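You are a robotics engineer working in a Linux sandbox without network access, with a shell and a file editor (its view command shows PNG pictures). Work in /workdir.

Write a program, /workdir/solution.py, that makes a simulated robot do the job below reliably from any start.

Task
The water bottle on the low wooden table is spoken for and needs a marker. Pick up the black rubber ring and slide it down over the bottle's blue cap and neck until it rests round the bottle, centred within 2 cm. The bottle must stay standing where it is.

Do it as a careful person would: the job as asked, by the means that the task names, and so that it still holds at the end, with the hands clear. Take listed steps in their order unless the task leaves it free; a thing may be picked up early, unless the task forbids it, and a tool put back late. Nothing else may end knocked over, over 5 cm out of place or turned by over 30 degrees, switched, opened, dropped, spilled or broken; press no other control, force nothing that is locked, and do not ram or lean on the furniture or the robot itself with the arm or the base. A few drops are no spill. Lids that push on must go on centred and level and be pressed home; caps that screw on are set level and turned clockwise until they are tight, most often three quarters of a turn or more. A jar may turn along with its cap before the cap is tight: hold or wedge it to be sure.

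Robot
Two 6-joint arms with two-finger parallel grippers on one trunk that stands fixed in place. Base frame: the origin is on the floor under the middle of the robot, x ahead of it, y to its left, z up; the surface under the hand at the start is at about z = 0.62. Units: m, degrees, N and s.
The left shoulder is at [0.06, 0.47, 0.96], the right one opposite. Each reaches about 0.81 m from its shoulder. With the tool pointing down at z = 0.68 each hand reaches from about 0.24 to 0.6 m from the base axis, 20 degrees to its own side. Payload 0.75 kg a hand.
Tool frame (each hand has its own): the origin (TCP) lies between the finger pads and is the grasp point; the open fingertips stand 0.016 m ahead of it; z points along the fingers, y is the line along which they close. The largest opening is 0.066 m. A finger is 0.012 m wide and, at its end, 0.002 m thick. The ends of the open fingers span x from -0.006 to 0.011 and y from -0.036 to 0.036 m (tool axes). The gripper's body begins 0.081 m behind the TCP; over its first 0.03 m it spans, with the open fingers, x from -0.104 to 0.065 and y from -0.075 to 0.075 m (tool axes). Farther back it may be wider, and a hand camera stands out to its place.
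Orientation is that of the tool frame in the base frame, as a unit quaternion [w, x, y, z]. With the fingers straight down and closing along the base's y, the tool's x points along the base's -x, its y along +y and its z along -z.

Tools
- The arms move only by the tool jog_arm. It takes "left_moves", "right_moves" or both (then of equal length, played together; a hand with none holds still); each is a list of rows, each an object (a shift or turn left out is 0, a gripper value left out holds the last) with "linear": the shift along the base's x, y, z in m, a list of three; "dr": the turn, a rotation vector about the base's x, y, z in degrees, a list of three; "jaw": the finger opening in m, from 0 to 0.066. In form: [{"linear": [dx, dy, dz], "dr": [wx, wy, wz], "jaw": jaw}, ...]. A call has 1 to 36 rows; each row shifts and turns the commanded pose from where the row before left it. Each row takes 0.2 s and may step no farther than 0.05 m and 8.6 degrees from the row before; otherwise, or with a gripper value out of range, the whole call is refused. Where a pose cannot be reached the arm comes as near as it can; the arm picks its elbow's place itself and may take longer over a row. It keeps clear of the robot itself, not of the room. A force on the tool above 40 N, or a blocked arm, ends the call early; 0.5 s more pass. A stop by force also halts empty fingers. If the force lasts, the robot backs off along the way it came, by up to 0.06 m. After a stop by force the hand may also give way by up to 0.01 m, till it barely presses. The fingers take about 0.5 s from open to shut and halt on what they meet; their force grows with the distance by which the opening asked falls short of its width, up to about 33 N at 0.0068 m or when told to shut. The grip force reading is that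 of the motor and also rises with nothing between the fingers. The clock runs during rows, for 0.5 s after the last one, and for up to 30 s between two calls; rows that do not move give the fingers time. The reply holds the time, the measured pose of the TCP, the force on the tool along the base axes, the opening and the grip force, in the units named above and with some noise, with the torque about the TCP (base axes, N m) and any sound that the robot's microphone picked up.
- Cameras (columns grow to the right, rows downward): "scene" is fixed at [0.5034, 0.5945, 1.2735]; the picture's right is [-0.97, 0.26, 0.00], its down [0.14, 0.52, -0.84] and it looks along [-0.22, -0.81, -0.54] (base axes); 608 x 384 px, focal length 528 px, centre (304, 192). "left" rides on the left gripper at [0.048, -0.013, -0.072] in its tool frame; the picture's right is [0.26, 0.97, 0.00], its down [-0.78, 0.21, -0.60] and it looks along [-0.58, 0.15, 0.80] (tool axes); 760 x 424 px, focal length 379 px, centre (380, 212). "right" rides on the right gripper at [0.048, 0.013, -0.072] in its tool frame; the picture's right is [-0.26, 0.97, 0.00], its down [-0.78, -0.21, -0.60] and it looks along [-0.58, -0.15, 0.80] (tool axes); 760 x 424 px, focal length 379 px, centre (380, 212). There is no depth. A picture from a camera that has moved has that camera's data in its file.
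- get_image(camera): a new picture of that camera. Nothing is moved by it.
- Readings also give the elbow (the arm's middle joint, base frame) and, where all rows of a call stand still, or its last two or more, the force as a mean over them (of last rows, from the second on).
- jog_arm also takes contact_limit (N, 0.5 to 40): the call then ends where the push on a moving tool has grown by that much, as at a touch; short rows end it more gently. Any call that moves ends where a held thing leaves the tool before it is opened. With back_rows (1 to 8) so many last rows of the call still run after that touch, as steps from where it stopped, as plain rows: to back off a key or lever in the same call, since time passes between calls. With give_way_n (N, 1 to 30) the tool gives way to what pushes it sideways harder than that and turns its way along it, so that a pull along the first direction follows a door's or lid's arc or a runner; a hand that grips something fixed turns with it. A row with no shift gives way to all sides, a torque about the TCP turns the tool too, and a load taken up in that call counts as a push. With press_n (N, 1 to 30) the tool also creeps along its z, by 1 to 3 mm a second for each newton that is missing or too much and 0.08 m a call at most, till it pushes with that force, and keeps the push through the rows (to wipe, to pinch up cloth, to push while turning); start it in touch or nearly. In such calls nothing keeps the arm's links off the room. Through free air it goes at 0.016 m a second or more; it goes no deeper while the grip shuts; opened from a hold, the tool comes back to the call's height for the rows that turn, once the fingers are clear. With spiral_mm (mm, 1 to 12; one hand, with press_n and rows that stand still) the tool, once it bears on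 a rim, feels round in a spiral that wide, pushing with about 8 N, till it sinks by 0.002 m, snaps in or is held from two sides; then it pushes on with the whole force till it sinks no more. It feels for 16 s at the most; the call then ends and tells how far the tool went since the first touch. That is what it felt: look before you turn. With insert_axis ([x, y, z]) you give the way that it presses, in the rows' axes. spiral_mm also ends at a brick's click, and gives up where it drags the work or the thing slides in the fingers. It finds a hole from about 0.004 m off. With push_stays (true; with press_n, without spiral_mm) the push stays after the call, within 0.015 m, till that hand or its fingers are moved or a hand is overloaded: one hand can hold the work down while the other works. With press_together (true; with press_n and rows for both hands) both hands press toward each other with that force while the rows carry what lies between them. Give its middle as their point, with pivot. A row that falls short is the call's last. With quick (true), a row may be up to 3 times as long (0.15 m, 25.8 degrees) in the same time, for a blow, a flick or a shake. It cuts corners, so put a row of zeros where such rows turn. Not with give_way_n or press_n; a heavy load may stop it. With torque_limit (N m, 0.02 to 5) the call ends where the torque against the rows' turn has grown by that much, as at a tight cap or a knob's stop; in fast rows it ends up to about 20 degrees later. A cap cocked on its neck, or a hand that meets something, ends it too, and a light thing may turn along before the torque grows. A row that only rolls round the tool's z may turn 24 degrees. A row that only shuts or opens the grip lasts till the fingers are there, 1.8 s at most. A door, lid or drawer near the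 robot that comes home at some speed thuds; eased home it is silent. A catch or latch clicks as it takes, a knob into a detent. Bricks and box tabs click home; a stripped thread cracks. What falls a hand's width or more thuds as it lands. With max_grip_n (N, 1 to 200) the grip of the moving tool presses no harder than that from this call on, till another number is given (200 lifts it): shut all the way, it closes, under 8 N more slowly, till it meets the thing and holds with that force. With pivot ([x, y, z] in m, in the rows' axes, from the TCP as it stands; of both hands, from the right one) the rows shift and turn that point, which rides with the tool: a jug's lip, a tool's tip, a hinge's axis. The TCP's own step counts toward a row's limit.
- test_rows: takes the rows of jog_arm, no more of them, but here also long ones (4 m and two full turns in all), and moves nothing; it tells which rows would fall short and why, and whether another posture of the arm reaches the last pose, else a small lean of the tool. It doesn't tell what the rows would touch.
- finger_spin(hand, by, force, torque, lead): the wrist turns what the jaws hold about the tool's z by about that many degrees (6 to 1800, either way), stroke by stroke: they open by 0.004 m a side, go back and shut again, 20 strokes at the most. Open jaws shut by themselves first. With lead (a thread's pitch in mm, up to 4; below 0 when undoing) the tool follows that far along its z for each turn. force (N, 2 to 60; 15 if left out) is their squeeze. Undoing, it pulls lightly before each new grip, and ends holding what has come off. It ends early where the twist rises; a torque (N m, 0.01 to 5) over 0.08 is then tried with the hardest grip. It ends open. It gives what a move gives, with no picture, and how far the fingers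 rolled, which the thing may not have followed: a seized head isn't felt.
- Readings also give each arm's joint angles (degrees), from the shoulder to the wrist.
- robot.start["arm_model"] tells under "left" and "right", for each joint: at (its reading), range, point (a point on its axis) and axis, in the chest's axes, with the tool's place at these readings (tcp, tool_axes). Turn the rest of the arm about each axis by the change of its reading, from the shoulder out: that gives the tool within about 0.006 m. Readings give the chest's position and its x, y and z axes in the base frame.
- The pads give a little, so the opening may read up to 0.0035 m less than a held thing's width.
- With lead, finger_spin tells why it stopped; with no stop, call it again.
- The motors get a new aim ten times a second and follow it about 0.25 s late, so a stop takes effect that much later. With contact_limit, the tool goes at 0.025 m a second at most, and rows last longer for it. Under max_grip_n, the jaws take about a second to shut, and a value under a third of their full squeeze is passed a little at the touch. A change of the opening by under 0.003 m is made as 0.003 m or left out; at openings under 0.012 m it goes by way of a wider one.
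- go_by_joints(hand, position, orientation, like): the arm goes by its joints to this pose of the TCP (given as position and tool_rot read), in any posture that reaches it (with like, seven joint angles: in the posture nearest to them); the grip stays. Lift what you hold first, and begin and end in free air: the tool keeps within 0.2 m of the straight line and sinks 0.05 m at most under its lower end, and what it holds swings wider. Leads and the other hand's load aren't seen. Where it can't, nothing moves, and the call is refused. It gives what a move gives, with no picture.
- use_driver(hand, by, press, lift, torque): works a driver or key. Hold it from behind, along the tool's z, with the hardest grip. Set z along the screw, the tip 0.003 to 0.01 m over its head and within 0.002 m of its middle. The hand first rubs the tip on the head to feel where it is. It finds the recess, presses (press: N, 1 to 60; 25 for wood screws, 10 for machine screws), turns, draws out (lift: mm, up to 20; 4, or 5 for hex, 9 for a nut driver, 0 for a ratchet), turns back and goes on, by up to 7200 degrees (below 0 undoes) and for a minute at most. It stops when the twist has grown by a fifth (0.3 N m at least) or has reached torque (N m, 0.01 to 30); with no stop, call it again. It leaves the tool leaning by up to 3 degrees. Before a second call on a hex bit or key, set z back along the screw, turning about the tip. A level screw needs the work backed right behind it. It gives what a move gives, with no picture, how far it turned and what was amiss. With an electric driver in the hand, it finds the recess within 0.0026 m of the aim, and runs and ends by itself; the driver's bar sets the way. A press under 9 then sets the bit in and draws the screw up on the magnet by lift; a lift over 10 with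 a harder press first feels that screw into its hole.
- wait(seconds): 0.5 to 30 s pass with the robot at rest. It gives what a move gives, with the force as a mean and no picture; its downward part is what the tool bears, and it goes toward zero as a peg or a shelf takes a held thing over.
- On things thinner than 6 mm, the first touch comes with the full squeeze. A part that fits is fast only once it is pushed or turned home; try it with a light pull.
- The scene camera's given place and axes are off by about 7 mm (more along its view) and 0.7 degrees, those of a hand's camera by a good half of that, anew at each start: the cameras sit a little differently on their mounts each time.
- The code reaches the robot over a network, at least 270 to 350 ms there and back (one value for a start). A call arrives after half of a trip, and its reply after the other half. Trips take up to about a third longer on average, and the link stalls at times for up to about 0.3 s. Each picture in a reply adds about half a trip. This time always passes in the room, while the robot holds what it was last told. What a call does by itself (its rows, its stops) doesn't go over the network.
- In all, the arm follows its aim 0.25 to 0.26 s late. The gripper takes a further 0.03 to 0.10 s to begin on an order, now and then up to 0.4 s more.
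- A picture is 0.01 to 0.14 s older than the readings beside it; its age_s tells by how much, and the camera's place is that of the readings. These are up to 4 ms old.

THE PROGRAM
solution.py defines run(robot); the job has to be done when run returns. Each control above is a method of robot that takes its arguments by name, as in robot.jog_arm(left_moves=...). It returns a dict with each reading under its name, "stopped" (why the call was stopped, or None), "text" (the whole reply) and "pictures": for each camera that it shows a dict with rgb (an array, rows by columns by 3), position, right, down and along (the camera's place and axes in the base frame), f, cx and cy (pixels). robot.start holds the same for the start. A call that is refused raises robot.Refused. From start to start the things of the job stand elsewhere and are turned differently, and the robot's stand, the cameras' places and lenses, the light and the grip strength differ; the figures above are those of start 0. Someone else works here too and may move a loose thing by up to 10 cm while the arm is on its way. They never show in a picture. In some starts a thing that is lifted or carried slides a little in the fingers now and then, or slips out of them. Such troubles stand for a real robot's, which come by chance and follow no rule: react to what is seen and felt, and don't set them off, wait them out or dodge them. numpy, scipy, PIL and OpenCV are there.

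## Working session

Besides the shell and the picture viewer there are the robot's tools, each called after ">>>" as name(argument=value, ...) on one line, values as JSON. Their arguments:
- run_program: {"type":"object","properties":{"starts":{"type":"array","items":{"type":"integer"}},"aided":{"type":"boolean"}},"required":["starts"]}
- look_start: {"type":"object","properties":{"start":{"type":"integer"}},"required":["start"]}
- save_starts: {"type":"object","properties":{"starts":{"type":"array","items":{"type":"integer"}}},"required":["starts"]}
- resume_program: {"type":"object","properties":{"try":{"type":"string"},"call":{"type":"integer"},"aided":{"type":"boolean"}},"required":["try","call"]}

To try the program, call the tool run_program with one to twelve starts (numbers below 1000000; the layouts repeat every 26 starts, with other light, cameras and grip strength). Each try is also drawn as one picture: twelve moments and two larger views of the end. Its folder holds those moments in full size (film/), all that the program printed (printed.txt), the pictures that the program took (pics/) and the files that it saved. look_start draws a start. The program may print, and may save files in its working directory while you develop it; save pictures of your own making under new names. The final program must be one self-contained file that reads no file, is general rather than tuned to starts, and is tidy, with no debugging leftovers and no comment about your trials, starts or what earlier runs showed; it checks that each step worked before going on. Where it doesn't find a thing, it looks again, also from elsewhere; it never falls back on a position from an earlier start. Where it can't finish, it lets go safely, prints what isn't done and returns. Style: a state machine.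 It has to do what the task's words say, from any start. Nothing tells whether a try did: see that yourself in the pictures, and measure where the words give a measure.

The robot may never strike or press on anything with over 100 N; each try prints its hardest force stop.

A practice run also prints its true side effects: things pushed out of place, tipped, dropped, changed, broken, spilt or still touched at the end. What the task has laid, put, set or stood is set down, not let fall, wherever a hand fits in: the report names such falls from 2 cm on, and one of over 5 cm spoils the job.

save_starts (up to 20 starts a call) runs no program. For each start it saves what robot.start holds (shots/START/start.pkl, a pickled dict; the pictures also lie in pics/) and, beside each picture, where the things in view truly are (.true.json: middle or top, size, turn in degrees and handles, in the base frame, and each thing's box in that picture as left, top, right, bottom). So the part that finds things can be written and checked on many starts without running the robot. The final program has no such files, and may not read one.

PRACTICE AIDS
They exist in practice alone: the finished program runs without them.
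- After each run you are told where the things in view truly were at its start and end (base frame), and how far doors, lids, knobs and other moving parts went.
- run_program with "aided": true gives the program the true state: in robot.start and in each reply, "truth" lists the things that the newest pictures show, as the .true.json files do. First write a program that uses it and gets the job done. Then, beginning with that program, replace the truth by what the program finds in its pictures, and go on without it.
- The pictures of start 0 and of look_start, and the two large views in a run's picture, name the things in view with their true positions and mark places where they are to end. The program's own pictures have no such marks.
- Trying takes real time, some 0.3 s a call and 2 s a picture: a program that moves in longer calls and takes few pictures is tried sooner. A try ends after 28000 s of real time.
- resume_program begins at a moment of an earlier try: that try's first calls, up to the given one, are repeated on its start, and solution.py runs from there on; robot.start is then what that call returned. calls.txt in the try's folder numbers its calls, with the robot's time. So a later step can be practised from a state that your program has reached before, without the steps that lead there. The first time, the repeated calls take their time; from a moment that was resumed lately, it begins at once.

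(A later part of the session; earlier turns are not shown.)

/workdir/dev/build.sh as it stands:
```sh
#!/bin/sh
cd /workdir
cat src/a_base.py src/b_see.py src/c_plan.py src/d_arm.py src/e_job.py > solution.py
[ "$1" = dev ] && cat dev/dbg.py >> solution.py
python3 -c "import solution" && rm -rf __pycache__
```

```bash
cd /workdir; cat src/c_plan* src/d_arm*
```

```text
# ------------------------------------------------------------------ kinematics and planning

class Linkage:
    """An arm's kinematics. Joints: pan, shoulder, elbow (0 is straight), roll, pitch, twist."""

    FLANGE = np.array([[0.0, 0.0, 1.0], [0.0, 1.0, 0.0], [-1.0, 0.0, 0.0]])
    READINGS = [0, 1, 3, 4, 5, 6]
    LEAST_BEND = 18.0
    LEAST_MARGINS = np.array([3.0, 2.5, 8.0, 5.0, 3.0, 5.0])
    WANTED_MARGINS = np.array([12.0, 6.0, 30.0, 15.0, 12.0, 15.0])

    def __init__(self, start, side):
        model = start["arm_model"][side]
        points = np.array(model["point"])
        shoulder, elbow, wrist = points[1], points[3], points[5]
        self.shoulder = shoulder + start["chest position"]
        self.upper = np.linalg.norm(elbow - shoulder)
        self.fore = np.linalg.norm(wrist - elbow)
        self.hand = np.linalg.norm(model["tcp"] - wrist)
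        self.outward = 1 if side == "left" else -1
        self.signs = np.array([-1, 1, 1, -1, 1, -1]) if side == "left" else np.ones(6)
        self.sag = np.eye(3)  # from the hand as read to the true hand, for an arm that points ahead
        now = self.joints(model["tcp"] + np.array(start["chest position"]), np.transpose(model["tool_axes"]))
        crank = now[1] - model["at"][1]
        self.zero = np.array([0, crank, -crank, 0, 0, 0])
        limits = np.array(model["range"])[self.READINGS] + self.zero[:, None]
        self.low = np.maximum(limits[:, 0] + 0.1, [-120, -60, self.LEAST_BEND, -120, 11, -170])
        self.high = np.minimum(limits[:, 1] - 0.1, [120, 120, 150, 120, 122, 170])

    def from_readings(self, angles):
        return np.array(angles)[self.READINGS] * self.signs + self.zero

    def bearing(self, point):
        """The heading from the shoulder to a point."""
        return np.degrees(np.arctan2(point[..., 1] - self.shoulder[1], point[..., 0] - self.shoulder[0]))

    def sag_at(self, tcp):
        """The rotation from the hand as read to the true hand."""
        bearing = self.bearing(tcp)
        return turn("z", bearing) @ self.sag @ turn("z", -bearing)

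    def pose_as_read(self, q):
        forearm = turn("z", q[0]) @ turn("y", q[1] + q[2] - 90)
        axes = forearm @ turn("x", q[3]) @ turn("y", q[4]) @ turn("x", q[5]) @ self.FLANGE
        return self.elbow(q) + self.fore * forearm[:, 0] + self.hand * axes[:, 2], axes

    def pose(self, q):
        """Position and true axes of the tool."""
        tcp, axes = self.pose_as_read(q)
        return tcp, self.sag_at(tcp) @ axes

    def elbow(self, q):
        pan, lean = np.radians(q[..., 0]), np.radians(q[..., 1])
        way = np.stack([np.cos(pan) * np.sin(lean), np.sin(pan) * np.sin(lean), np.cos(lean)], -1)
        return self.shoulder + self.upper * way

    def joints(self, tcp, axes):
        """Joint angles for one or many tool poses. Toward a pose that is out of reach, the arm points."""
        axes = np.swapaxes(self.sag_at(tcp), -1, -2) @ axes
        x, y, z = np.moveaxis(tcp - self.hand * axes[..., 2] - self.shoulder, -1, 0)
        cosine = (x * x + y * y + z * z - self.upper ** 2 - self.fore ** 2) / (2 * self.upper * self.fore)
        bend = np.arccos(np.clip(cosine, -1, np.cos(np.radians(self.LEAST_BEND))))
        lean = np.arctan2(np.hypot(x, y), z) - np.arctan2(
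            self.fore * np.sin(bend), self.upper + self.fore * np.cos(bend))
        pan, lean, bend = np.degrees([np.arctan2(y, x), lean, bend])
        m = turn("y", 90 - lean - bend) @ turn("z", -pan) @ axes @ self.FLANGE.T
        wrist = np.degrees([np.arctan2(m[..., 1, 0], -m[..., 2, 0]), np.arccos(np.clip(m[..., 0, 0], -1, 1)),
                            np.arctan2(m[..., 0, 1], m[..., 0, 2])])
        return np.stack([pan, lean, bend, *wrist], -1)

    def ease(self, q):
        """1 or more where all joints are well within their ranges, 0 where one of them only just is."""
        margins = np.minimum(q - self.low, self.high - q)
        return ((margins - self.LEAST_MARGINS) / (self.WANTED_MARGINS - self.LEAST_MARGINS)).min(-1)

    def reaches(self, tips, axes):
        """A little more lenient than the planner, so that a plan is not dropped for a trifle."""
        return self.ease(self.joints(tips - axes @ TIP, axes)) > -0.15


# Balls that cover the left hand (tool x, y, z, radius), the forearm (share of its length, radius)
# and the bottle (depth under the cap's rim, radius).
HAND_BALLS = np.array(
    [(0.055, -0.015, -0.080, 0.015), (-0.080, 0, -0.108, 0.034), (-0.045, 0, -0.120, 0.025),
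     (0, 0, -0.085, 0.033), (0, 0, -0.120, 0.038), (0, 0, -0.160, 0.043), (0, 0, -0.200, 0.040)]
    + [(x, side * y, z, r) for side in (-1, 1) for x, y, z, r in
       [(0, 0.030, -0.005, 0.016), (0.014, 0.045, -0.045, 0.020), (-0.014, 0.045, -0.045, 0.020),
        (0, 0.032, -0.085, 0.030), (0.008, 0.062, -0.085, 0.022), (-0.008, 0.062, -0.085, 0.022)]])
FOREARM_BALLS = np.array([(0.12, 0.036), (0.25, 0.036), (0.38, 0.036), (0.52, 0.030), (0.68, 0.026)])
BOTTLE_BALLS = np.array([(0.010, 0.018), (0.030, 0.018), (0.050, 0.021), (0.070, 0.026), (0.090, 0.030),
                         (0.115, 0.031), (0.140, 0.031), (0.165, 0.031), (0.190, 0.031), (0.215, 0.031)])
PLATE_FRONT, PLATE_Z = 0.18, (0.78, 0.84)  # the robot's mounting plate

TILTS = np.arange(-40.0, 41.0, 2.5)
SWINGS = np.arange(-150.0, 151.0, 15.0)  # headings of the tool, counted from the arm's bearing
STANDOFFS = np.array([0.0, 0.05, 0.10])  # how far from the bottle the way down begins
RELAY_COST = 4.5
IMPOSSIBLE = 1000.0

Approach = namedtuple("Approach", "cost yaw tilt top")
Plan = namedtuple("Plan", "cost side pick spot put")


def pose_margins(linkage, tips, axes, cap):
    """For many poses: the joints' ease and the arm's distances from the bottle and from the plate."""
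    tcp = tips - axes @ TIP
    q = linkage.joints(tcp, axes)
    wrist = (tcp - linkage.hand * axes[..., 2])[..., None, :]
    hand = tcp[..., None, :] + (HAND_BALLS[:, :3] * [1, linkage.outward, 1]) @ np.swapaxes(axes, -1, -2)
    balls = np.concatenate([hand, wrist + FOREARM_BALLS[:, :1] * (linkage.elbow(q)[..., None, :] - wrist)], -2)
    radii = np.r_[HAND_BALLS[:, 3], FOREARM_BALLS[:, 1]]
    x, y, z = np.moveaxis(balls, -1, 0)
    aside = (x - cap[0]) ** 2 + (y - cap[1]) ** 2
    bottle = np.min([np.sqrt(aside + (z - CAP_Z + depth) ** 2) - r for depth, r in BOTTLE_BALLS], 0)
    plate = np.hypot(np.maximum(x - PLATE_FRONT, 0), z - np.clip(z, *PLATE_Z))
    return linkage.ease(q), (bottle - radii).min(-1), (plate - radii).min(-1)


def shortfall(value, least, wanted):
    """A cost that is 0 from the wanted value on, 1 at the least value and forbidding below that."""
    return np.clip((wanted - value) / (wanted - least), 0, None) ** 2 + IMPOSSIBLE * (value < least)


def table_approaches(linkage, spot, cap, swings=SWINGS, tilts=TILTS):
    """For each tilt, the best way down to a spot on the table."""
    yaws = linkage.bearing(spot) + swings
    axes = attitude(*np.meshgrid(yaws, tilts))[:, :, None, None]
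    hover = spot + axes @ HOVER
    top = hover + STANDOFFS[:, None, None] * unit((spot - cap) * LEVEL)
    top[..., 2] = TRAVEL_Z
    low = spot + np.array([[0.0], [0.5]]) * (hover - spot)
    high = hover + np.linspace(0, 1, 6)[:, None] * (top - hover)
    joint, bottle, plate = (np.minimum(a.min(-1), b.min(-1)) for a, b in zip(
        pose_margins(linkage, low, axes, cap), pose_margins(linkage, high, axes, cap)))
    cost = (3 * shortfall(joint, 0.0, 1.0) + 14 * shortfall(bottle, 0.0, 0.05) + 3 * shortfall(plate, 0.02, 0.05)
            + (tilts[:, None, None] / 25) ** 2 + (tilts[:, None, None] / 32) ** 8
            + (swings[:, None] / 100) ** 2 + 4 * STANDOFFS)
    best = [np.unravel_index(c.argmin(), c.shape) for c in cost]
    return [Approach(cost[i, j, k], yaws[j], tilts[i], top[i, j, k, 0]) for i, (j, k) in enumerate(best)]


def cap_approaches(linkage, cap, tilts=TILTS):
    """For each tilt, the best heading with which to come down on the cap."""
    yaws = linkage.bearing(cap) + SWINGS
    axes = attitude(*np.meshgrid(yaws, tilts))[:, :, None]
    ends = cap + axes @ HOVER * np.array([[1.0], [0.0], [0.0]]) + axes[..., 0] * np.array([[0.0], [0.02], [-0.01]])
    ends[..., 2] = TRAVEL_Z, CAP_Z, CAP_Z
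    joint, _, plate = (m.min(-1) for m in pose_margins(linkage, ends, axes, cap))
    cost = (5 * shortfall(joint, 0.0, 1.0) + 3 * shortfall(plate, 0.02, 0.05)
            + (np.maximum(tilts, 0)[:, None] / 12) ** 2 + (SWINGS / 100) ** 2)
    return [Approach(cost[i, j], yaws[j], tilts[i], ends[i, j, 0]) for i, j in enumerate(cost.argmin(1))]


def best_pair(picks, puts):
    """The ring stays level only if it is put down with the tilt that it was picked up with."""
    return min(((a.cost + b.cost, a, b) for a, b in zip(picks, puts)), key=lambda option: option[0])


def make_plan(linkages, ring, cap, free_spots):
    """The easiest next move: to the cap, or first to a free spot from which the cap is easier. Or None."""
    picks = {side: table_approaches(linkage, ring, cap) for side, linkage in linkages.items()}
    puts = {side: cap_approaches(linkage, cap) for side, linkage in linkages.items()}
    plans = []
    for side in linkages:
        cost, pick, put = best_pair(picks[side], puts[side])
        plans.append(Plan(cost, side, pick, None, put))
    easiest_pick = min(pick.cost for side in linkages for pick in picks[side])
    if min(plan.cost for plan in plans) > easiest_pick + RELAY_COST:
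        for spot in sorted(free_spots, key=lambda spot: np.linalg.norm(spot - ring))[::1 + len(free_spots) // 60]:
            ways = {side: table_approaches(linkage, spot, cap, SWINGS[8:13:2]) for side, linkage in linkages.items()}
            onward = min(best_pair(ways[side], puts[side])[0] for side in linkages)
            for side in linkages:
                cost, pick, put = best_pair(picks[side], ways[side])
                cost += onward - min(put.cost / 2, 1) + RELAY_COST + np.linalg.norm(spot - ring)
                plans.append(Plan(cost, side, pick, spot, put))
    plan = min(plans, key=lambda plan: plan.cost)
    return plan if plan.cost < IMPOSSIBLE else None


# ------------------------------------------------------------------ moving an arm

class Setback(Exception):
    """A step did not work; the job goes back and tries again."""


class Arm:
    """An arm with its hand camera.

    Friction lets each joint stick anywhere within a band around its aim. So a joint that is to turn
    is aimed past the edge of that band, and one that is to rest is aimed at its middle.
    """

    BANDS = np.array([0.15, 1.05, 0.25, 0.15, 0.2, 0.05])  # half their widths
    LEAST_TURNS = np.array([0.025, 0.03, 0.06, 0.15, 0.15, 0.3])
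    STILL = {"linear": [0.0, 0.0, 0.0]}

    def __init__(self, robot, side):
        self.robot, self.side = robot, side
        self.linkage = Linkage(robot.start, side)
        self.read(robot.start)
        self.aim, self.way = self.q, np.zeros(6)
        self.jaw = self.opening  # as last asked for
        view = View(robot.start["pictures"][side])
        self.camera = self.in_tool(view.origin)
        self.tips, self.tips_quality = TIP, 0.0  # tool axes, as the hand camera sees them
        self.learn_tips(view)

    def read(self, reply):
        """Take the joint angles, refined by the finer reading of the position."""
        q = self.linkage.from_readings(reply[self.side + "_joint angles"])
        slopes = self.slopes(q, np.zeros(3))
        miss = reply[self.side + "_position"] - self.linkage.pose(q)[0]
        self.q = q + slopes.T @ np.linalg.solve(slopes @ slopes.T + 1e-6 * np.eye(3), miss)
        self.opening = reply[self.side + "_opening"]

    def slopes(self, q, point):
        """How far a point of the tool moves for a degree of each joint."""
        places = [tcp + axes @ point for tcp, axes in map(self.linkage.pose, q + 0.01 * np.eye(7, 6))]
        return (np.array(places[:6]) - places[6]).T / 0.01

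    @property
    def axes(self):
        return self.linkage.pose(self.q)[1]

    def place(self, point):
        """Where a point that is given in the tool's axes is."""
        tcp, axes = self.linkage.pose(self.q)
        return tcp + axes @ point

    def in_tool(self, place):
        tcp, axes = self.linkage.pose(self.q)
        return (place - tcp) @ axes

    def look(self):
        view = View(self.robot.get_image(camera=self.side)["pictures"][self.side])
        tcp = self.linkage.pose(self.q)[0]
        view.turn_about(tcp, self.linkage.sag_at(tcp))
        return view

    def learn_tips(self, view):
        """Measure the open fingertips, and keep the result if no picture has shown them more clearly."""
        tips = locate_fingertips(view, self.place(TIP), self.axes, self.opening)
        if tips.quality > self.tips_quality:
            self.tips, self.tips_quality = self.in_tool(view.base(tips.centre)), tips.quality

    def learn_sag(self, view, upright):
        """Correct the hand's attitude, and the view, by a direction in the picture that is truly upright."""
        tcp = self.linkage.pose(self.q)[0]
        if angle_between(view.axes @ upright, UP) < 10:
            change, bearing = align(view.axes @ upright, UP), self.linkage.bearing(tcp)
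            self.linkage.sag = turn("z", -bearing) @ change @ turn("z", bearing) @ self.linkage.sag
            view.turn_about(tcp, change)

    def jog(self, rows):
        for first in range(0, len(rows), 36):
            reply = self.robot.jog_arm(**{self.side + "_moves": rows[first:first + 36]})
            self.read(reply)
            if reply["stopped"]:
                self.aim, self.way = self.q, np.zeros(6)
                raise Setback(f"the {self.side} arm was stopped: {reply['stopped']}")

    def set_jaw(self, opening):
        self.jaw = opening
        self.jog([{"jaw": opening}] + [self.STILL] * 4)

    def follow(self, path, row_length):
        """Lead the joints along a list of angles, allowing for how far their load now holds them off."""
        load = self.aim - self.way * self.BANDS - self.q
        goal, rows, self.way = self.q, [], np.zeros(6)
        for q in np.clip(path, self.linkage.low, self.linkage.high):
            turns = np.abs(q - goal) > self.LEAST_TURNS
            self.way, goal = np.where(turns, np.sign(q - goal), self.way), np.where(turns, q, goal)
            aim = np.clip(goal + load + self.way * self.BANDS, self.linkage.low, self.linkage.high)
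            (tcp, axes), (next_tcp, next_axes) = map(self.linkage.pose_as_read, (self.aim, aim))
            shift, twist = next_tcp - tcp, rotation_vector(axes, next_axes)
            parts = 1 + int(max(np.linalg.norm(shift) / row_length, np.linalg.norm(twist) / 8))
            rows += [{"linear": (shift / parts).tolist(), "dr": (twist / parts).tolist()}] * parts
            self.aim = aim
        self.jog(rows + [self.STILL])
        if np.linalg.norm(self.linkage.pose(goal)[0] - self.linkage.pose(self.q)[0]) > 0.04:
            self.aim, self.way = self.q, np.zeros(6)
            raise Setback(f"the {self.side} arm fell short")

    def move(self, point, goal, axes, step=0.03):
        """Take a point of the tool to a goal in a straight line, while the tool turns to the given axes."""
        start, start_axes = self.place(point), self.axes
        end = self.linkage.joints(goal - axes @ point, axes)
        swing = (end[0] - end[5]) - (self.q[0] - self.q[5])
        rest = rotation_vector(turn("z", swing) @ start_axes, axes)
        count = 2 + int(1.5 * max(np.linalg.norm(goal - start) / step, (abs(swing) + np.linalg.norm(rest)) / 7))
        shares = 0.5 - 0.5 * np.cos(np.linspace(0, np.pi, count + 1)[1:, None])
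        all_axes = (Rotation.from_rotvec(shares * rest, degrees=True).as_matrix()
                    @ turn("z", shares[:, 0] * swing) @ start_axes)
        self.follow(self.linkage.joints(start + shares * (goal - start) - all_axes @ point, all_axes), 1.2 * step)

    def nudge(self, point, goal, gain=0.7, slack=0.0):
        """A short move with the wrist at rest. The shoulder sets the height; it won't turn back for a trifle.

        Nor does it turn if the point is too high by less than the slack.
        """
        slopes, miss = self.slopes(self.q, point)[:, :3], goal - self.place(point)
        turns = gain * np.linalg.solve(slopes, miss)
        rise = miss[2] - slopes[2, 2] * turns[2]
        turns[1] = 0 if -slack < rise < 0.003 else rise / slopes[2, 1]
        self.follow([self.q + np.r_[turns, 0, 0, 0]], 0.008)

    def step(self, point, goal, axes):
        """Move or nudge, as the distance asks."""
        if np.linalg.norm(goal - self.place(point)) > 0.011:
            self.move(point, goal, axes, step=0.015)
        else:
            self.nudge(point, goal)

    def shoulder_line(self, point):
        """The way that the shoulder alone raises a point of the tool, for each unit of height."""
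        slope = self.slopes(self.q, point)[:, 1]
        return slope / slope[2]

    def park(self):
        """Stand high up at the arm's own side, out of the other arm's way and of the scene camera's view."""
        goal = np.array([0.29, 0.62 * self.linkage.outward, 0.97])
        if np.linalg.norm(self.place(TIP) - goal) > 0.03:
            self.move(TIP, goal, attitude(self.linkage.bearing(goal), 0), step=0.04)
```

```bash
cd /workdir; cat src/e_job*
```

```text
# ------------------------------------------------------------------ the job

def grasp_point(tilt):
    """Where the ring's middle belongs in the grip, from the middle of the fingertips' ends, in tool axes."""
    lower_corner = np.array([np.sign(tilt) * TIP_HALF_WIDTH, 0.0, 0.0])
    inward = lower_corner[0] * max(1 - abs(tilt) / 35, 0)
    return lower_corner + np.array([inward, 0.0, RING_HALF - TIP_CLEARANCE]) @ attitude(0, tilt)


class Job:
    """Each state is a method that returns the next state. A Setback in any of them leads to recover."""

    MOST_SETBACKS = 12
    MOST_PICKS = 10
    MOST_SKEW = 18  # of the ring in the grip
    LOOKOUTS = [(0.27, 0.03, 10), (0.27, 0.19, -20), (0.31, 0.27, 0), (0.27, 0.43, -10)]  # x, outward y, tilt

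    def __init__(self, robot):
        self.robot = robot
        self.arms = {side: Arm(robot, side) for side in ("left", "right")}
        self.arm = self.arms["left"]
        self.ring_in_scene = self.cap_in_scene = None  # as the scene camera last saw them
        self.offset = np.zeros(3)  # from the scene camera's places to where the hand has to go
        self.ring = self.cap = None  # where the hand has to go for them
        self.free_spots = []
        self.plan = None
        self.low_at = None  # spot and approach, while the hand is down at the table
        self.lying = None  # the ring's middle on the table, as the hand camera sees it
        self.held = None  # the ring in the grip, in the camera's axes
        self.held_at = self.held_normal = None  # its middle and its axis, in the tool's axes
        self.held_opening = None  # the fingers' opening, when it was last measured
        self.seat = None  # where its middle comes to rest on the cap, while the hand is there
        self.setbacks = self.picks = self.seatings = 0

    def run(self):
        state = self.survey
        while state is not None:
            try:
                state = state()
            except (Setback, self.robot.Refused) as setback:
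                self.note(setback)
                state = self.recover
                if self.setbacks > self.MOST_SETBACKS + 5:
                    print("Not done: the ring is not on the bottle, and the arm cannot get clear.")
                    return

    def note(self, setback):
        print(f"Setback: {setback}.")
        self.setbacks += 1

    # -- states

    def survey(self):
        """Find ring and cap with the scene camera, with the arms out of its way if need be."""
        view = self.scene()
        if find_ring(view) is None or find_cap(view) is None:
            for arm in self.arms.values():
                arm.park()
            view = self.scene()
        ring, cap = self.ring_in_scene, self.cap_in_scene = find_ring(view), find_cap(view)
        self.ring = None if ring is None else ring + self.offset
        self.cap = None if cap is None else cap + self.offset * LEVEL
        if ring is None or cap is None:
            return self.search
        self.free_spots = [spot + self.offset for spot in find_free_spots(view, ring)]
        return self.choose

    def search(self):
        """Look for what the scene camera does not see, from each hand's lookouts."""
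        for arm in self.arms.values():
            self.arm = arm
            self.park_others()
            arm.set_jaw(JAW_WIDE)
            for x, y, tilt in self.LOOKOUTS:
                place = np.array([x, y * arm.linkage.outward, 1.05])
                arm.move(TIP, place, attitude(arm.linkage.bearing(place), tilt), step=0.04)
                view = arm.look()
                self.ring = find_ring(view) if self.ring is None else self.ring
                self.cap = find_cap(view) if self.cap is None else self.cap
                if self.ring is not None and self.cap is not None:
                    self.free_spots = find_free_spots(view, self.ring)
                    return self.choose
        print(f"The {'ring' if self.ring is None else 'bottle'} is nowhere to be seen on the table.")
        return self.give_up

    def choose(self):
        """Choose the arm and its attitudes."""
        if self.setbacks > self.MOST_SETBACKS or self.picks >= self.MOST_PICKS:
            return self.give_up
        linkages = {side: arm.linkage for side, arm in self.arms.items()}
        self.plan = make_plan(linkages, self.ring, self.cap, self.free_spots)
        if self.plan is None:
            print("No arm can take the ring to the cap without touching the bottle.")
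            return self.give_up
        self.arm = self.arms[self.plan.side]
        return self.approach

    def approach(self):
        """Bring the open hand over the ring, and measure fingertips and ring from there."""
        arm, pick = self.arm, self.plan.pick
        self.park_others()
        arm.set_jaw(JAW_OPEN)
        self.go_down(self.ring, pick)
        if arm.tips_quality < 0.85:
            arm.learn_tips(arm.look())
        if arm.tips_quality < 0.6:
            raise Setback("the fingertips are not clear in any picture")
        self.measure_lying_ring(self.ring, 0.15)
        axes = attitude(pick.yaw, pick.tilt)
        surprise = self.lying - axes @ (arm.tips + grasp_point(pick.tilt) - TIP) - self.ring
        self.ring = self.ring + surprise
        if np.linalg.norm(surprise) < 0.035:
            if self.ring_in_scene is not None:
                self.correct_places(surprise)
            if arm.linkage.reaches(self.ring, axes) and (self.plan.spot is not None or self.plan_put()):
                self.low_at = self.ring, pick
                return self.close_in
        self.note("the plan does not suit the place where the ring truly lies")
        self.go_up()
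        return self.choose

    def close_in(self):
        """Step by step, bring the fingertips down on either side of the ring."""
        arm, pick = self.arm, self.plan.pick
        axes, point = attitude(pick.yaw, pick.tilt), arm.tips + grasp_point(pick.tilt)
        way_up = axes @ HOVER / (axes @ HOVER)[2]
        last_steps = 0
        for _ in range(16):
            miss = arm.place(point) - self.lying
            gap, aside = miss[2], np.linalg.norm((miss - max(miss[2], 0) * way_up)[:2])
            if (gap < 0.0006 and aside < 0.0013) or (last_steps >= 3 and gap < 0.0012 and aside < 0.0022):
                return self.grip
            if last_steps >= 6:
                break
            next_gap = max(0.42 * gap - 0.001, 0.009 if aside > 0.004 + 0.2 * gap else 0.0)
            last_steps += next_gap == 0
            arm.step(point, self.lying + next_gap * way_up, axes)
            self.measure_lying_ring(self.lying, 0.012)
        raise Setback("the fingers did not get round the ring")

    def grip(self):
        """Close the fingers. The ring still lies on the table, so its height tells how it is squashed."""
        arm = self.arm
        self.picks += 1
        arm.set_jaw(JAW_HOLD)
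        view = arm.look()
        between = np.append(arm.place(arm.tips + grasp_point(self.plan.pick.tilt))[:2], self.lying[2])
        start = Fit(view.local(between), view.axes.T @ UP, (1 - arm.opening / RING_WIDTH, 0.0))
        ring = fit_ring(view, start, self.closing_line(view), (12, 6, 3, 2), RING_SQUEEZED)
        if ring.quality < 0.4 or np.linalg.norm(ring.centre - start.centre) > 0.004:
            raise Setback("the ring is not between the fingertips")
        self.hold(view, ring)
        return self.lift

    def lift(self):
        """Raise the ring to travelling height, and see how it is held."""
        self.go_up()
        self.measure_held_ring(self.arm.look())
        if self.plan.spot is not None:
            return self.set_down
        skew = angle_between(attitude(0, self.plan.pick.tilt) @ self.held_normal, UP)
        if self.setbacks > self.MOST_SETBACKS or skew > self.MOST_SKEW:
            return self.choose_spot
        return self.carry

    def choose_spot(self):
        """Choose where to lay down a ring that cannot go on as planned."""
        self.watch_scene()
        spots, tilt = [self.ring] + self.free_spots, np.array([self.plan.pick.tilt])
        wanted = spots[0] if self.plan.spot is None else self.plan.spot
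        puts = [table_approaches(self.arm.linkage, spot, self.cap, tilts=tilt)[0] for spot in spots]
        best = np.argmin([put.cost + 10 * np.linalg.norm(spot - wanted) for spot, put in zip(spots, puts)])
        self.plan = self.plan._replace(spot=spots[best], put=puts[best])
        return self.set_down

    def set_down(self):
        """Lay the ring on the table, to take it anew from there. The fingers stay just clear of the table."""
        arm, put, spot = self.arm, self.plan.put, np.append(self.plan.spot[:2], self.ring[2])
        self.go_down(spot, put)
        for gap in (0.025, 0.010, 0.004, 0.003):
            if arm.place(TIP)[2] > spot[2] + gap + 0.001:
                arm.step(TIP, spot + gap * UP, attitude(put.yaw, put.tilt))
        self.held = None
        arm.set_jaw(JAW_OPEN)
        self.go_up()
        return self.survey

    def carry(self):
        """Take the ring over the bottle and find the cap in the hand's picture."""
        arm = self.arm
        self.watch_scene()
        if not self.plan_put():
            return self.choose_spot
        for shift in 0.06 * np.array([(0, 0, 0), (1, 0, 0), (0, 1, 0), (-1, 0, 0), (0, -1, 0)]):
            put = self.plan.put
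            arm.move(arm.tips, put.top + shift, attitude(put.yaw, put.tilt))
            view = arm.look()
            self.measure_held_ring(view)
            for place in (self.cap + shift, find_cap(view)):
                if place is not None and self.measure_seat(view, place + (self.lying[2] - RING_Z) * UP, 0.04):
                    surprise = (self.seat - self.cap) * LEVEL
                    self.cap = self.cap + surprise
                    if np.linalg.norm(surprise) > 0.035:
                        raise Setback("the bottle is not where it was")
                    return self.lower if self.plan_put() else self.choose_spot
        raise Setback("the cap is not in the hand's picture")

    def lower(self):
        """Step by step, bring the ring level and close over the cap, keeping the cap in sight."""
        arm, put = self.arm, self.plan.put
        axes = attitude(put.yaw, put.tilt)
        for gap, aside in ((0.04, 0.042), (0.022, 0.036)):
            level = align(arm.axes @ self.held_normal, UP) @ arm.axes
            if arm.linkage.reaches(self.seat, level):
                axes = level
            if not self.sight_cap(gap, aside, axes, 0.02):
                raise Setback("the cap is not where it was")
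        return self.sight

    def sight(self):
        """Measure the cap from either side of the seat, so that the errors of the way there cancel."""
        arm, axes, looks = self.arm, self.arm.axes, []
        for aside in (-0.018, 0.018):
            if self.sight_cap(0.011, aside, axes, 0.006):
                looks.append((arm.place(self.held_at), self.seat))
        if not looks:
            raise Setback("the cap is not where it was")
        if len(looks) == 2:
            (first, first_seat), (second, second_seat) = looks
            way = (second - first) * LEVEL
            self.seat = first_seat + (second_seat - first_seat) * ((self.seat - first) @ way / (way @ way))
        return self.centre

    def centre(self):
        """Bring the ring just over the seat, on the line along which the shoulder alone will lower it."""
        arm = self.arm
        for attempt in range(16):
            way_up, miss = arm.shoulder_line(self.held_at), arm.place(self.held_at) - self.seat
            gap, aside = miss[2], np.linalg.norm(miss - miss[2] * way_up)
            if 0.0015 < gap < 0.008 and aside < 0.0002 + 0.00003 * attempt:
                return self.seat_ring
            next_gap = np.clip(gap if aside > 0.003 else 0.55 * gap, 0.005, 0.012)
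            arm.nudge(self.held_at, self.seat + next_gap * way_up, slack=0.0025)
        raise Setback("the ring did not get over the middle of the cap")

    def seat_ring(self):
        """By the shoulder alone, take the ring down onto the cap. If it strays, lift it and aim anew."""
        arm = self.arm
        self.seatings += 1
        for _ in range(6):
            if arm.place(self.held_at)[2] > self.seat[2] + 0.0017:
                arm.nudge(self.held_at, self.seat + 0.001 * UP, gain=0)
        view = arm.look()
        if not shows_cap(view, self.seat - SEAT_HEIGHT * UP):
            raise Setback("the cap is not under the ring")
        ring = fit_ring(view, self.held, self.closing_line(view), (6, 3, 2), RING_NEAR_CAP)
        slid = ring.quality < 0.2 or np.linalg.norm(view.pixels(ring.centre) - view.pixels(self.held.centre)) > 3
        miss = arm.place(self.held_at) - self.seat
        if not slid and miss[2] < 0.0025 and np.linalg.norm(miss[:2]) < 0.0003 + 0.00015 * self.seatings:
            return self.release
        if self.seatings % 6 == 0:
            raise Setback("the ring does not come to rest on the cap")
        arm.nudge(self.held_at, self.seat + 0.012 * UP, gain=0)
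        return self.sight

    def release(self):
        """Open the fingers by degrees, so that the ring does not spring off centre."""
        self.held = None
        while self.arm.opening < JAW_FREE and self.arm.jaw < JAW_OPEN:
            self.arm.set_jaw(max(self.arm.jaw, self.arm.opening) + JAW_STEP)
        self.arm.set_jaw(JAW_OPEN)
        return self.verify

    def verify(self):
        """With the fingers clear of it, see that the ring stays on the cap."""
        arm, seat = self.arm, self.seat
        self.seat = None
        arm.move(arm.tips, np.append(seat[:2], max(seat[2] + 0.02, arm.place(arm.tips)[2])), arm.axes, step=0.01)
        self.robot.wait(seconds=1.0)
        view = arm.look()
        ring = locate_seated_ring(view, seat, self.closing_line(view))
        miss = view.base(ring.centre) - seat
        if ring.quality < 0.35 or np.linalg.norm(miss) > 0.02:
            raise Setback("the ring is not on the cap")
        print(f"The ring rests on the cap, {1000 * np.linalg.norm(miss[:2]):.0f} mm off the bottle's axis and "
              f"{angle_between(view.axes @ ring.normal, UP):.0f} degrees off level. Its hole is narrower than "
              "the cap, so it has not gone down the neck.")
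        return self.withdraw

    def withdraw(self):
        """Take the hand away, and see that the ring has not come down meanwhile."""
        self.go_up()
        self.arm.park()
        if find_ring(self.scene()) is not None:
            raise Setback("the ring lies on the table again")

    def recover(self):
        """Go on with the ring if the hand still has it; else get clear and look for it anew."""
        if self.held is not None:
            self.measure_held_ring(self.arm.look())
            if self.plan.spot is None:
                return self.lift
            self.go_up()
            return self.choose_spot
        if self.seat is not None:
            return self.release
        if self.low_at is not None and self.arm.place(TIP)[2] < self.low_at[0][2] + 0.015:
            self.arm.set_jaw(JAW_OPEN)
        self.go_up()
        return self.survey

    def give_up(self):
        print("Not done: the ring is not on the bottle.")
        self.arm.park()

    # -- planning and moving

    def correct_places(self, error):
        """The error of the ring's place in the scene is that of all places there."""
        self.offset, self.cap = self.offset + error, self.cap + error * LEVEL
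        self.free_spots = [spot + error for spot in self.free_spots]
        if self.plan.spot is not None:
            self.plan = self.plan._replace(spot=self.plan.spot + error)

    def plan_put(self):
        """Choose the heading for the cap, if the arm reaches it with the ring level."""
        put = cap_approaches(self.arm.linkage, self.cap, np.array([self.plan.pick.tilt]))[0]
        self.plan = self.plan._replace(put=put)
        return put.cost < IMPOSSIBLE

    def sight_cap(self, gap, aside, axes, within):
        """Hold the ring over the cap, but aside from the camera's line of sight to it, and measure the seat."""
        arm, rim = self.arm, self.seat - SEAT_HEIGHT * UP
        to_camera = axes @ (arm.camera - self.held_at)
        place = rim + aside * unit(np.cross(axes[:, 1], UP)) + to_camera * (gap + SEAT_HEIGHT) / to_camera[2]
        for _ in range(3):
            if np.linalg.norm(arm.place(self.held_at) - place) > 0.003:
                arm.move(self.held_at, place, axes, step=0.012)
        view = arm.look()
        self.measure_held_ring(view, RING_HELD if gap > 0.02 else RING_NEAR_CAP)
        return self.measure_seat(view, rim, within)

    def park_others(self):
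        for arm in self.arms.values():
            if arm is not self.arm:
                arm.park()

    def go_down(self, spot, approach):
        """Go over a spot and down to the hovering place, with an eye on the scene."""
        axes = attitude(approach.yaw, approach.tilt)
        hover = spot + axes @ HOVER
        for share in (0.0, 0.45, 1.0):
            self.arm.move(TIP, approach.top + share * (hover - approach.top), axes)
            self.low_at = spot, approach
            if self.watch_scene():
                raise Setback("the ring or the bottle has moved")

    def go_up(self):
        """Rise to travelling height, from the table by the way that keeps farthest from the bottle."""
        arm = self.arm
        if self.low_at is not None and arm.place(TIP)[2] < TRAVEL_Z - 0.02:
            spot, approach = self.low_at
            swing = np.array([approach.yaw - arm.linkage.bearing(spot)])
            self.watch_scene()
            top = table_approaches(arm.linkage, spot, self.cap, swing, np.array([approach.tilt]))[0].top
            axes = attitude(approach.yaw, approach.tilt)
            hover = spot + axes @ HOVER
            if arm.place(TIP)[2] < hover[2] - 0.015:
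                arm.move(TIP, hover, axes, step=0.015)
            arm.move(TIP, top, axes)
        if arm.place(TIP)[2] < TRAVEL_Z - 0.012:
            arm.move(TIP, np.append(arm.place(TIP)[:2], TRAVEL_Z), arm.axes, step=0.015)
        self.low_at = self.seat = None

    # -- seeing

    def scene(self):
        return View(self.robot.get_image(camera="scene")["pictures"]["scene"])

    def watch_scene(self):
        """Whether the scene camera shows that ring or bottle has moved. The bottle's new place is noted."""
        def moved(now, before):
            return now is not None and before is not None and np.linalg.norm(now - before) > 0.015

        view = self.scene()
        cap = find_cap(view)
        if moved(cap, self.cap_in_scene):
            self.cap_in_scene, self.cap = cap, cap + self.offset * LEVEL
            return True
        return self.held is None and moved(find_ring(view), self.ring_in_scene)

    def closing_line(self, view):
        return view.axes.T @ self.arm.axes[:, 1]

    def hold(self, view, ring):
        """Note how the ring sits in the grip."""
        self.held, self.held_at = ring, self.arm.in_tool(view.base(ring.centre))
        self.held_normal, self.held_opening = self.arm.axes.T @ view.axes @ ring.normal, self.arm.opening

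    def measure_lying_ring(self, expected, within):
        """The ring's middle, from the hand's picture. The ring also shows which way is up."""
        view = self.arm.look()
        for place in (expected, find_ring(view, least_score=0.35)):
            if place is not None:
                start = Fit(view.local(place), view.axes.T @ UP)
                ring = fit_ring(view, start, self.closing_line(view), (14, 8, 4, 2), RING_LYING)
                if ring.quality > 0.5 and np.linalg.norm(view.base(ring.centre) - expected) < within:
                    self.arm.learn_sag(view, ring.normal)
                    self.lying = view.base(ring.centre)
                    return
        raise Setback("the ring is not where it was")

    def measure_held_ring(self, view, stiffness=RING_HELD):
        """Follow the ring as it slides, turns and is squashed further in the fingers."""
        y_axis, further = self.closing_line(view), (self.held_opening - self.arm.opening) / RING_WIDTH
        before = self.held._replace(shape=self.held.shape + [further, 0])
        ring = fit_ring(view, before, y_axis, (6, 3, 2), stiffness)
        if ring.quality < 0.6:
            turns = Rotation.from_rotvec(np.outer([0, -20, 20, -45, 45], y_axis), degrees=True)
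            fits = [fit_ring(view, before._replace(normal=normal), y_axis, (20, 12, 6, 3, 2), RING_TURNED)
                    for normal in turns.apply(before.normal)]
            ring = max([ring] + fits, key=lambda fit: fit.quality)
        if ring.quality < 0.3 or np.linalg.norm(ring.centre - before.centre) > 0.012:
            self.held = None
            raise Setback("the ring has left the fingers")
        self.hold(view, ring)

    def measure_seat(self, view, expected, within):
        """Measure the seat, if enough of the cap's rim shows. From afar, the cap also shows which way is up."""
        arm, from_afar = self.arm, within > 0.01
        hidden = hidden_pixels(view, self.held, view.local(arm.place(arm.tips)), view.axes.T @ arm.axes, arm.opening)
        cap = locate_cap(view, expected, within, self.closing_line(view), hidden, CAP_FAR if from_afar else CAP_NEAR)
        if cap.quality < 0.2 or np.abs(view.base(cap.centre) - expected).max() > 1.2 * within:
            return False
        if from_afar:
            arm.learn_sag(view, cap.normal)
        self.seat = view.base(cap.centre) + SEAT_HEIGHT * UP
        return True


def run(robot):
    Job(robot).run()
```

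```bash
cd /workdir; sh dev/build.sh dev; rm -f log.txt; cat dev/dbg.py; cat dev/lg.sh; ls runs | tail -5
```

```text
# ---- development wrapper
np.set_printoptions(precision=2, suppress=True, linewidth=220)
_log = open('log.txt', 'w'); _print = print
def print(*a, **k):
    _print(*a, file=_log, flush=True)
    t = ' '.join(map(str, a))
    if not t.startswith((' ', '==')) or 'RELEASE' in t or 'SEATED' in t or 'plan' in t[:8]: _print(t[:170] if 'plan' not in t[:8] else t[:0] + '   plan ' + _short(a[-1]))
def _short(p): return 'None' if p is None else f'{p.side} c{p.cost:.1f} yaw {p.pick.yaw:.0f} tilt {p.pick.tilt} spot {p.spot}'
class _Spy:
    def __init__(s, r): s._r = r; s.last = dict(r.start); s.n = 0
    def __getattr__(s, k):
        a = getattr(s._r, k)
        if k in ('jog_arm', 'get_image', 'wait'):
            def f(**kw):
                r = a(**kw); s.n += 1; s.last.update(r); return r
            return f
        return a
def _tr():
    o = ''
    for t in SPY.last.get('truth', []):
        if 'ring' in t['name']: o += f" ring{t['centre']} t{t['tilt']}"
        if 'bottle' in t['name']: o += f" bot{t['centre'][:2]} t{t['tilt']}"
    return o
def _wrap(cls, name, after=None, before=None):
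    f = getattr(cls, name) if cls else globals()[name]
    def g(*a, **k):
        if before: before(*a, **k)
        r = f(*a, **k)
        if after: after(r, *a, **k)
        return r
    g.__name__ = name
    setattr(cls, name, g) if cls else globals().__setitem__(name, g)
for _n in 'survey search choose approach close_in grip lift set_down carry lower release verify withdraw recover give_up choose_spot seat_ring sight centre'.split():
    if hasattr(Job, _n): _wrap(Job, _n, before=lambda *a, _n=_n, **k: print(f'== {_n} #{SPY.n} t={SPY.last["clock"]}', _tr()))
def _fol(r, s, path, *a):
    q = path[-1]; e = s.linkage.pose(s.q)[0] - s.linkage.pose(q)[0]
    print(f'   mv #{SPY.n} {s.side[0]} n{len(path)} to', s.place(TIP) * 1000, 'err', e * 1000, 'dq', s.q - q, 'load', s.aim - s.q - s.way * s.BANDS, 'F', SPY.last[s.side + '_ft_force'], f'e{s.linkage.ease(s.q):.2f} op {s.opening*1000:.1f}')
_wrap(Arm, 'follow', _fol)
def _fit(tag):
    def f(r, view, *a, **k):
      if not _inside[0]: print(f'   {tag} #{SPY.n}', r.centre * 1000, 'base', view.base(r.centre) * 1000, 'n', np.degrees(view.axes @ r.normal)[:2], f'sh {r.shape[0]:.3f} sl {np.degrees(r.shape[-1]):.1f} q {r.quality:.2f}', _tr())
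    return f
_wrap(None, 'fit_ring', _fit('ring')); _wrap(None, 'locate_fingertips', _fit('tips'))
_lc, _fc, _inside = locate_cap, fit_cap, [False]
def locate_cap(view, *a, **k):
    _inside[0] = True; r = _lc(view, *a, **k); _inside[0] = False; _fit('CAP')(r, view); return r
def fit_cap(view, *a, **k):
    r = _fc(view, *a, **k)
    if not _inside[0]: _fit('cap')(r, view)
    return r
_wrap(None, 'make_plan', lambda r, L, ring, cap, *a, **k: print('   plan', ring * 1000, cap * 1000, r))
_wrap(Arm, 'learn_sag', lambda r, s, *a: print('      sag', Rotation.from_matrix(s.linkage.sag).as_rotvec(degrees=True)))
_wrap(Arm, 'set_jaw', lambda r, s, *o: print('   jaw', o, s.opening, SPY.last[s.side + '_grasp_force'], _tr()))
def _sr(r, view, seat, *a): print('   SEATED', (view.base(r.centre) - seat) * 1000, 'in tool', (view.base(r.centre) - seat) @ JOB.arm.axes * 1000, 'normal', np.degrees(view.axes @ r.normal @ attitude(JOB.plan.put.yaw, 0))[:2], f'q {r.quality:.2f}', _tr())
_ls = locate_seated_ring
def locate_seated_ring(*a):
    _inside[0] = True; r = _ls(*a); _inside[0] = False; _sr(r, *a); return r
_wrap(Job, 'sight', lambda r, s: print('   sighted', s.seat * 1000))
def _st(s, point, goal, *a, **k): print('   step', (goal - s.place(point)) * 1000)
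_wrap(Arm, 'step', before=_st)
_wrap(Job, 'approach', lambda r, s: print('   offset', s.offset * 1000))
_wrap(Job, 'release', before=lambda s: print('   RELEASE miss', (s.arm.place(s.held_at) - s.seat) * 1000, 'seatings', s.seatings, 'q', s.arm.q))
import pickle
def _save(s):
    d = {k: v for k, v in vars(s).items() if k not in ('robot', 'arms', 'arm')}
    d['plan'] = [tuple(x) if isinstance(x, tuple) else x for x in s.plan]; d['held'] = tuple(s.held)
    d['_arm'] = {k: v for k, v in vars(s.arm).items() if k not in ('robot', 'linkage')}; d['_link'] = vars(s.arm.linkage)
    pickle.dump(d, open(f'state_{SPY.n}.pkl', 'wb'))
_wrap(Job, 'release', before=lambda s: s.held is not None and _save(s))
def restore(robot, blob):
    global SPY, JOB
    SPY = _Spy(robot); d = pickle.loads(blob); JOB = j = Job.__new__(Job)
    j.arm = a = Arm.__new__(Arm); vars(a).update(d.pop('_arm')); a.linkage = Linkage.__new__(Linkage); vars(a.linkage).update(d.pop('_link'))
    vars(j).update(d); j.robot = a.robot = SPY; j.arms = {a.side: a}; j.held = Fit(*j.held)
    j.plan = Plan(*[Approach(*x) if isinstance(x, tuple) else x for x in j.plan]); SPY.last.setdefault('clock', 0)
    return j
def run(robot):
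    global SPY, JOB
    SPY = _Spy(robot)
    JOB = Job(SPY); JOB.run()
    print('end', SPY.n, SPY.last['clock'], _tr())
#!/bin/sh
# lg.sh run from-pattern lines
grep -v "^      sag" /workdir/runs/$1/log.txt | grep -m${4:-1} -A ${3:-30} "$2" | sed -e 's/\[ */[/g; s/  */ /g; s/ bot\[.*//' | cut -c1-${W:-170}
034_start12
035_start20
036_start18
037_start22
038_start1
```

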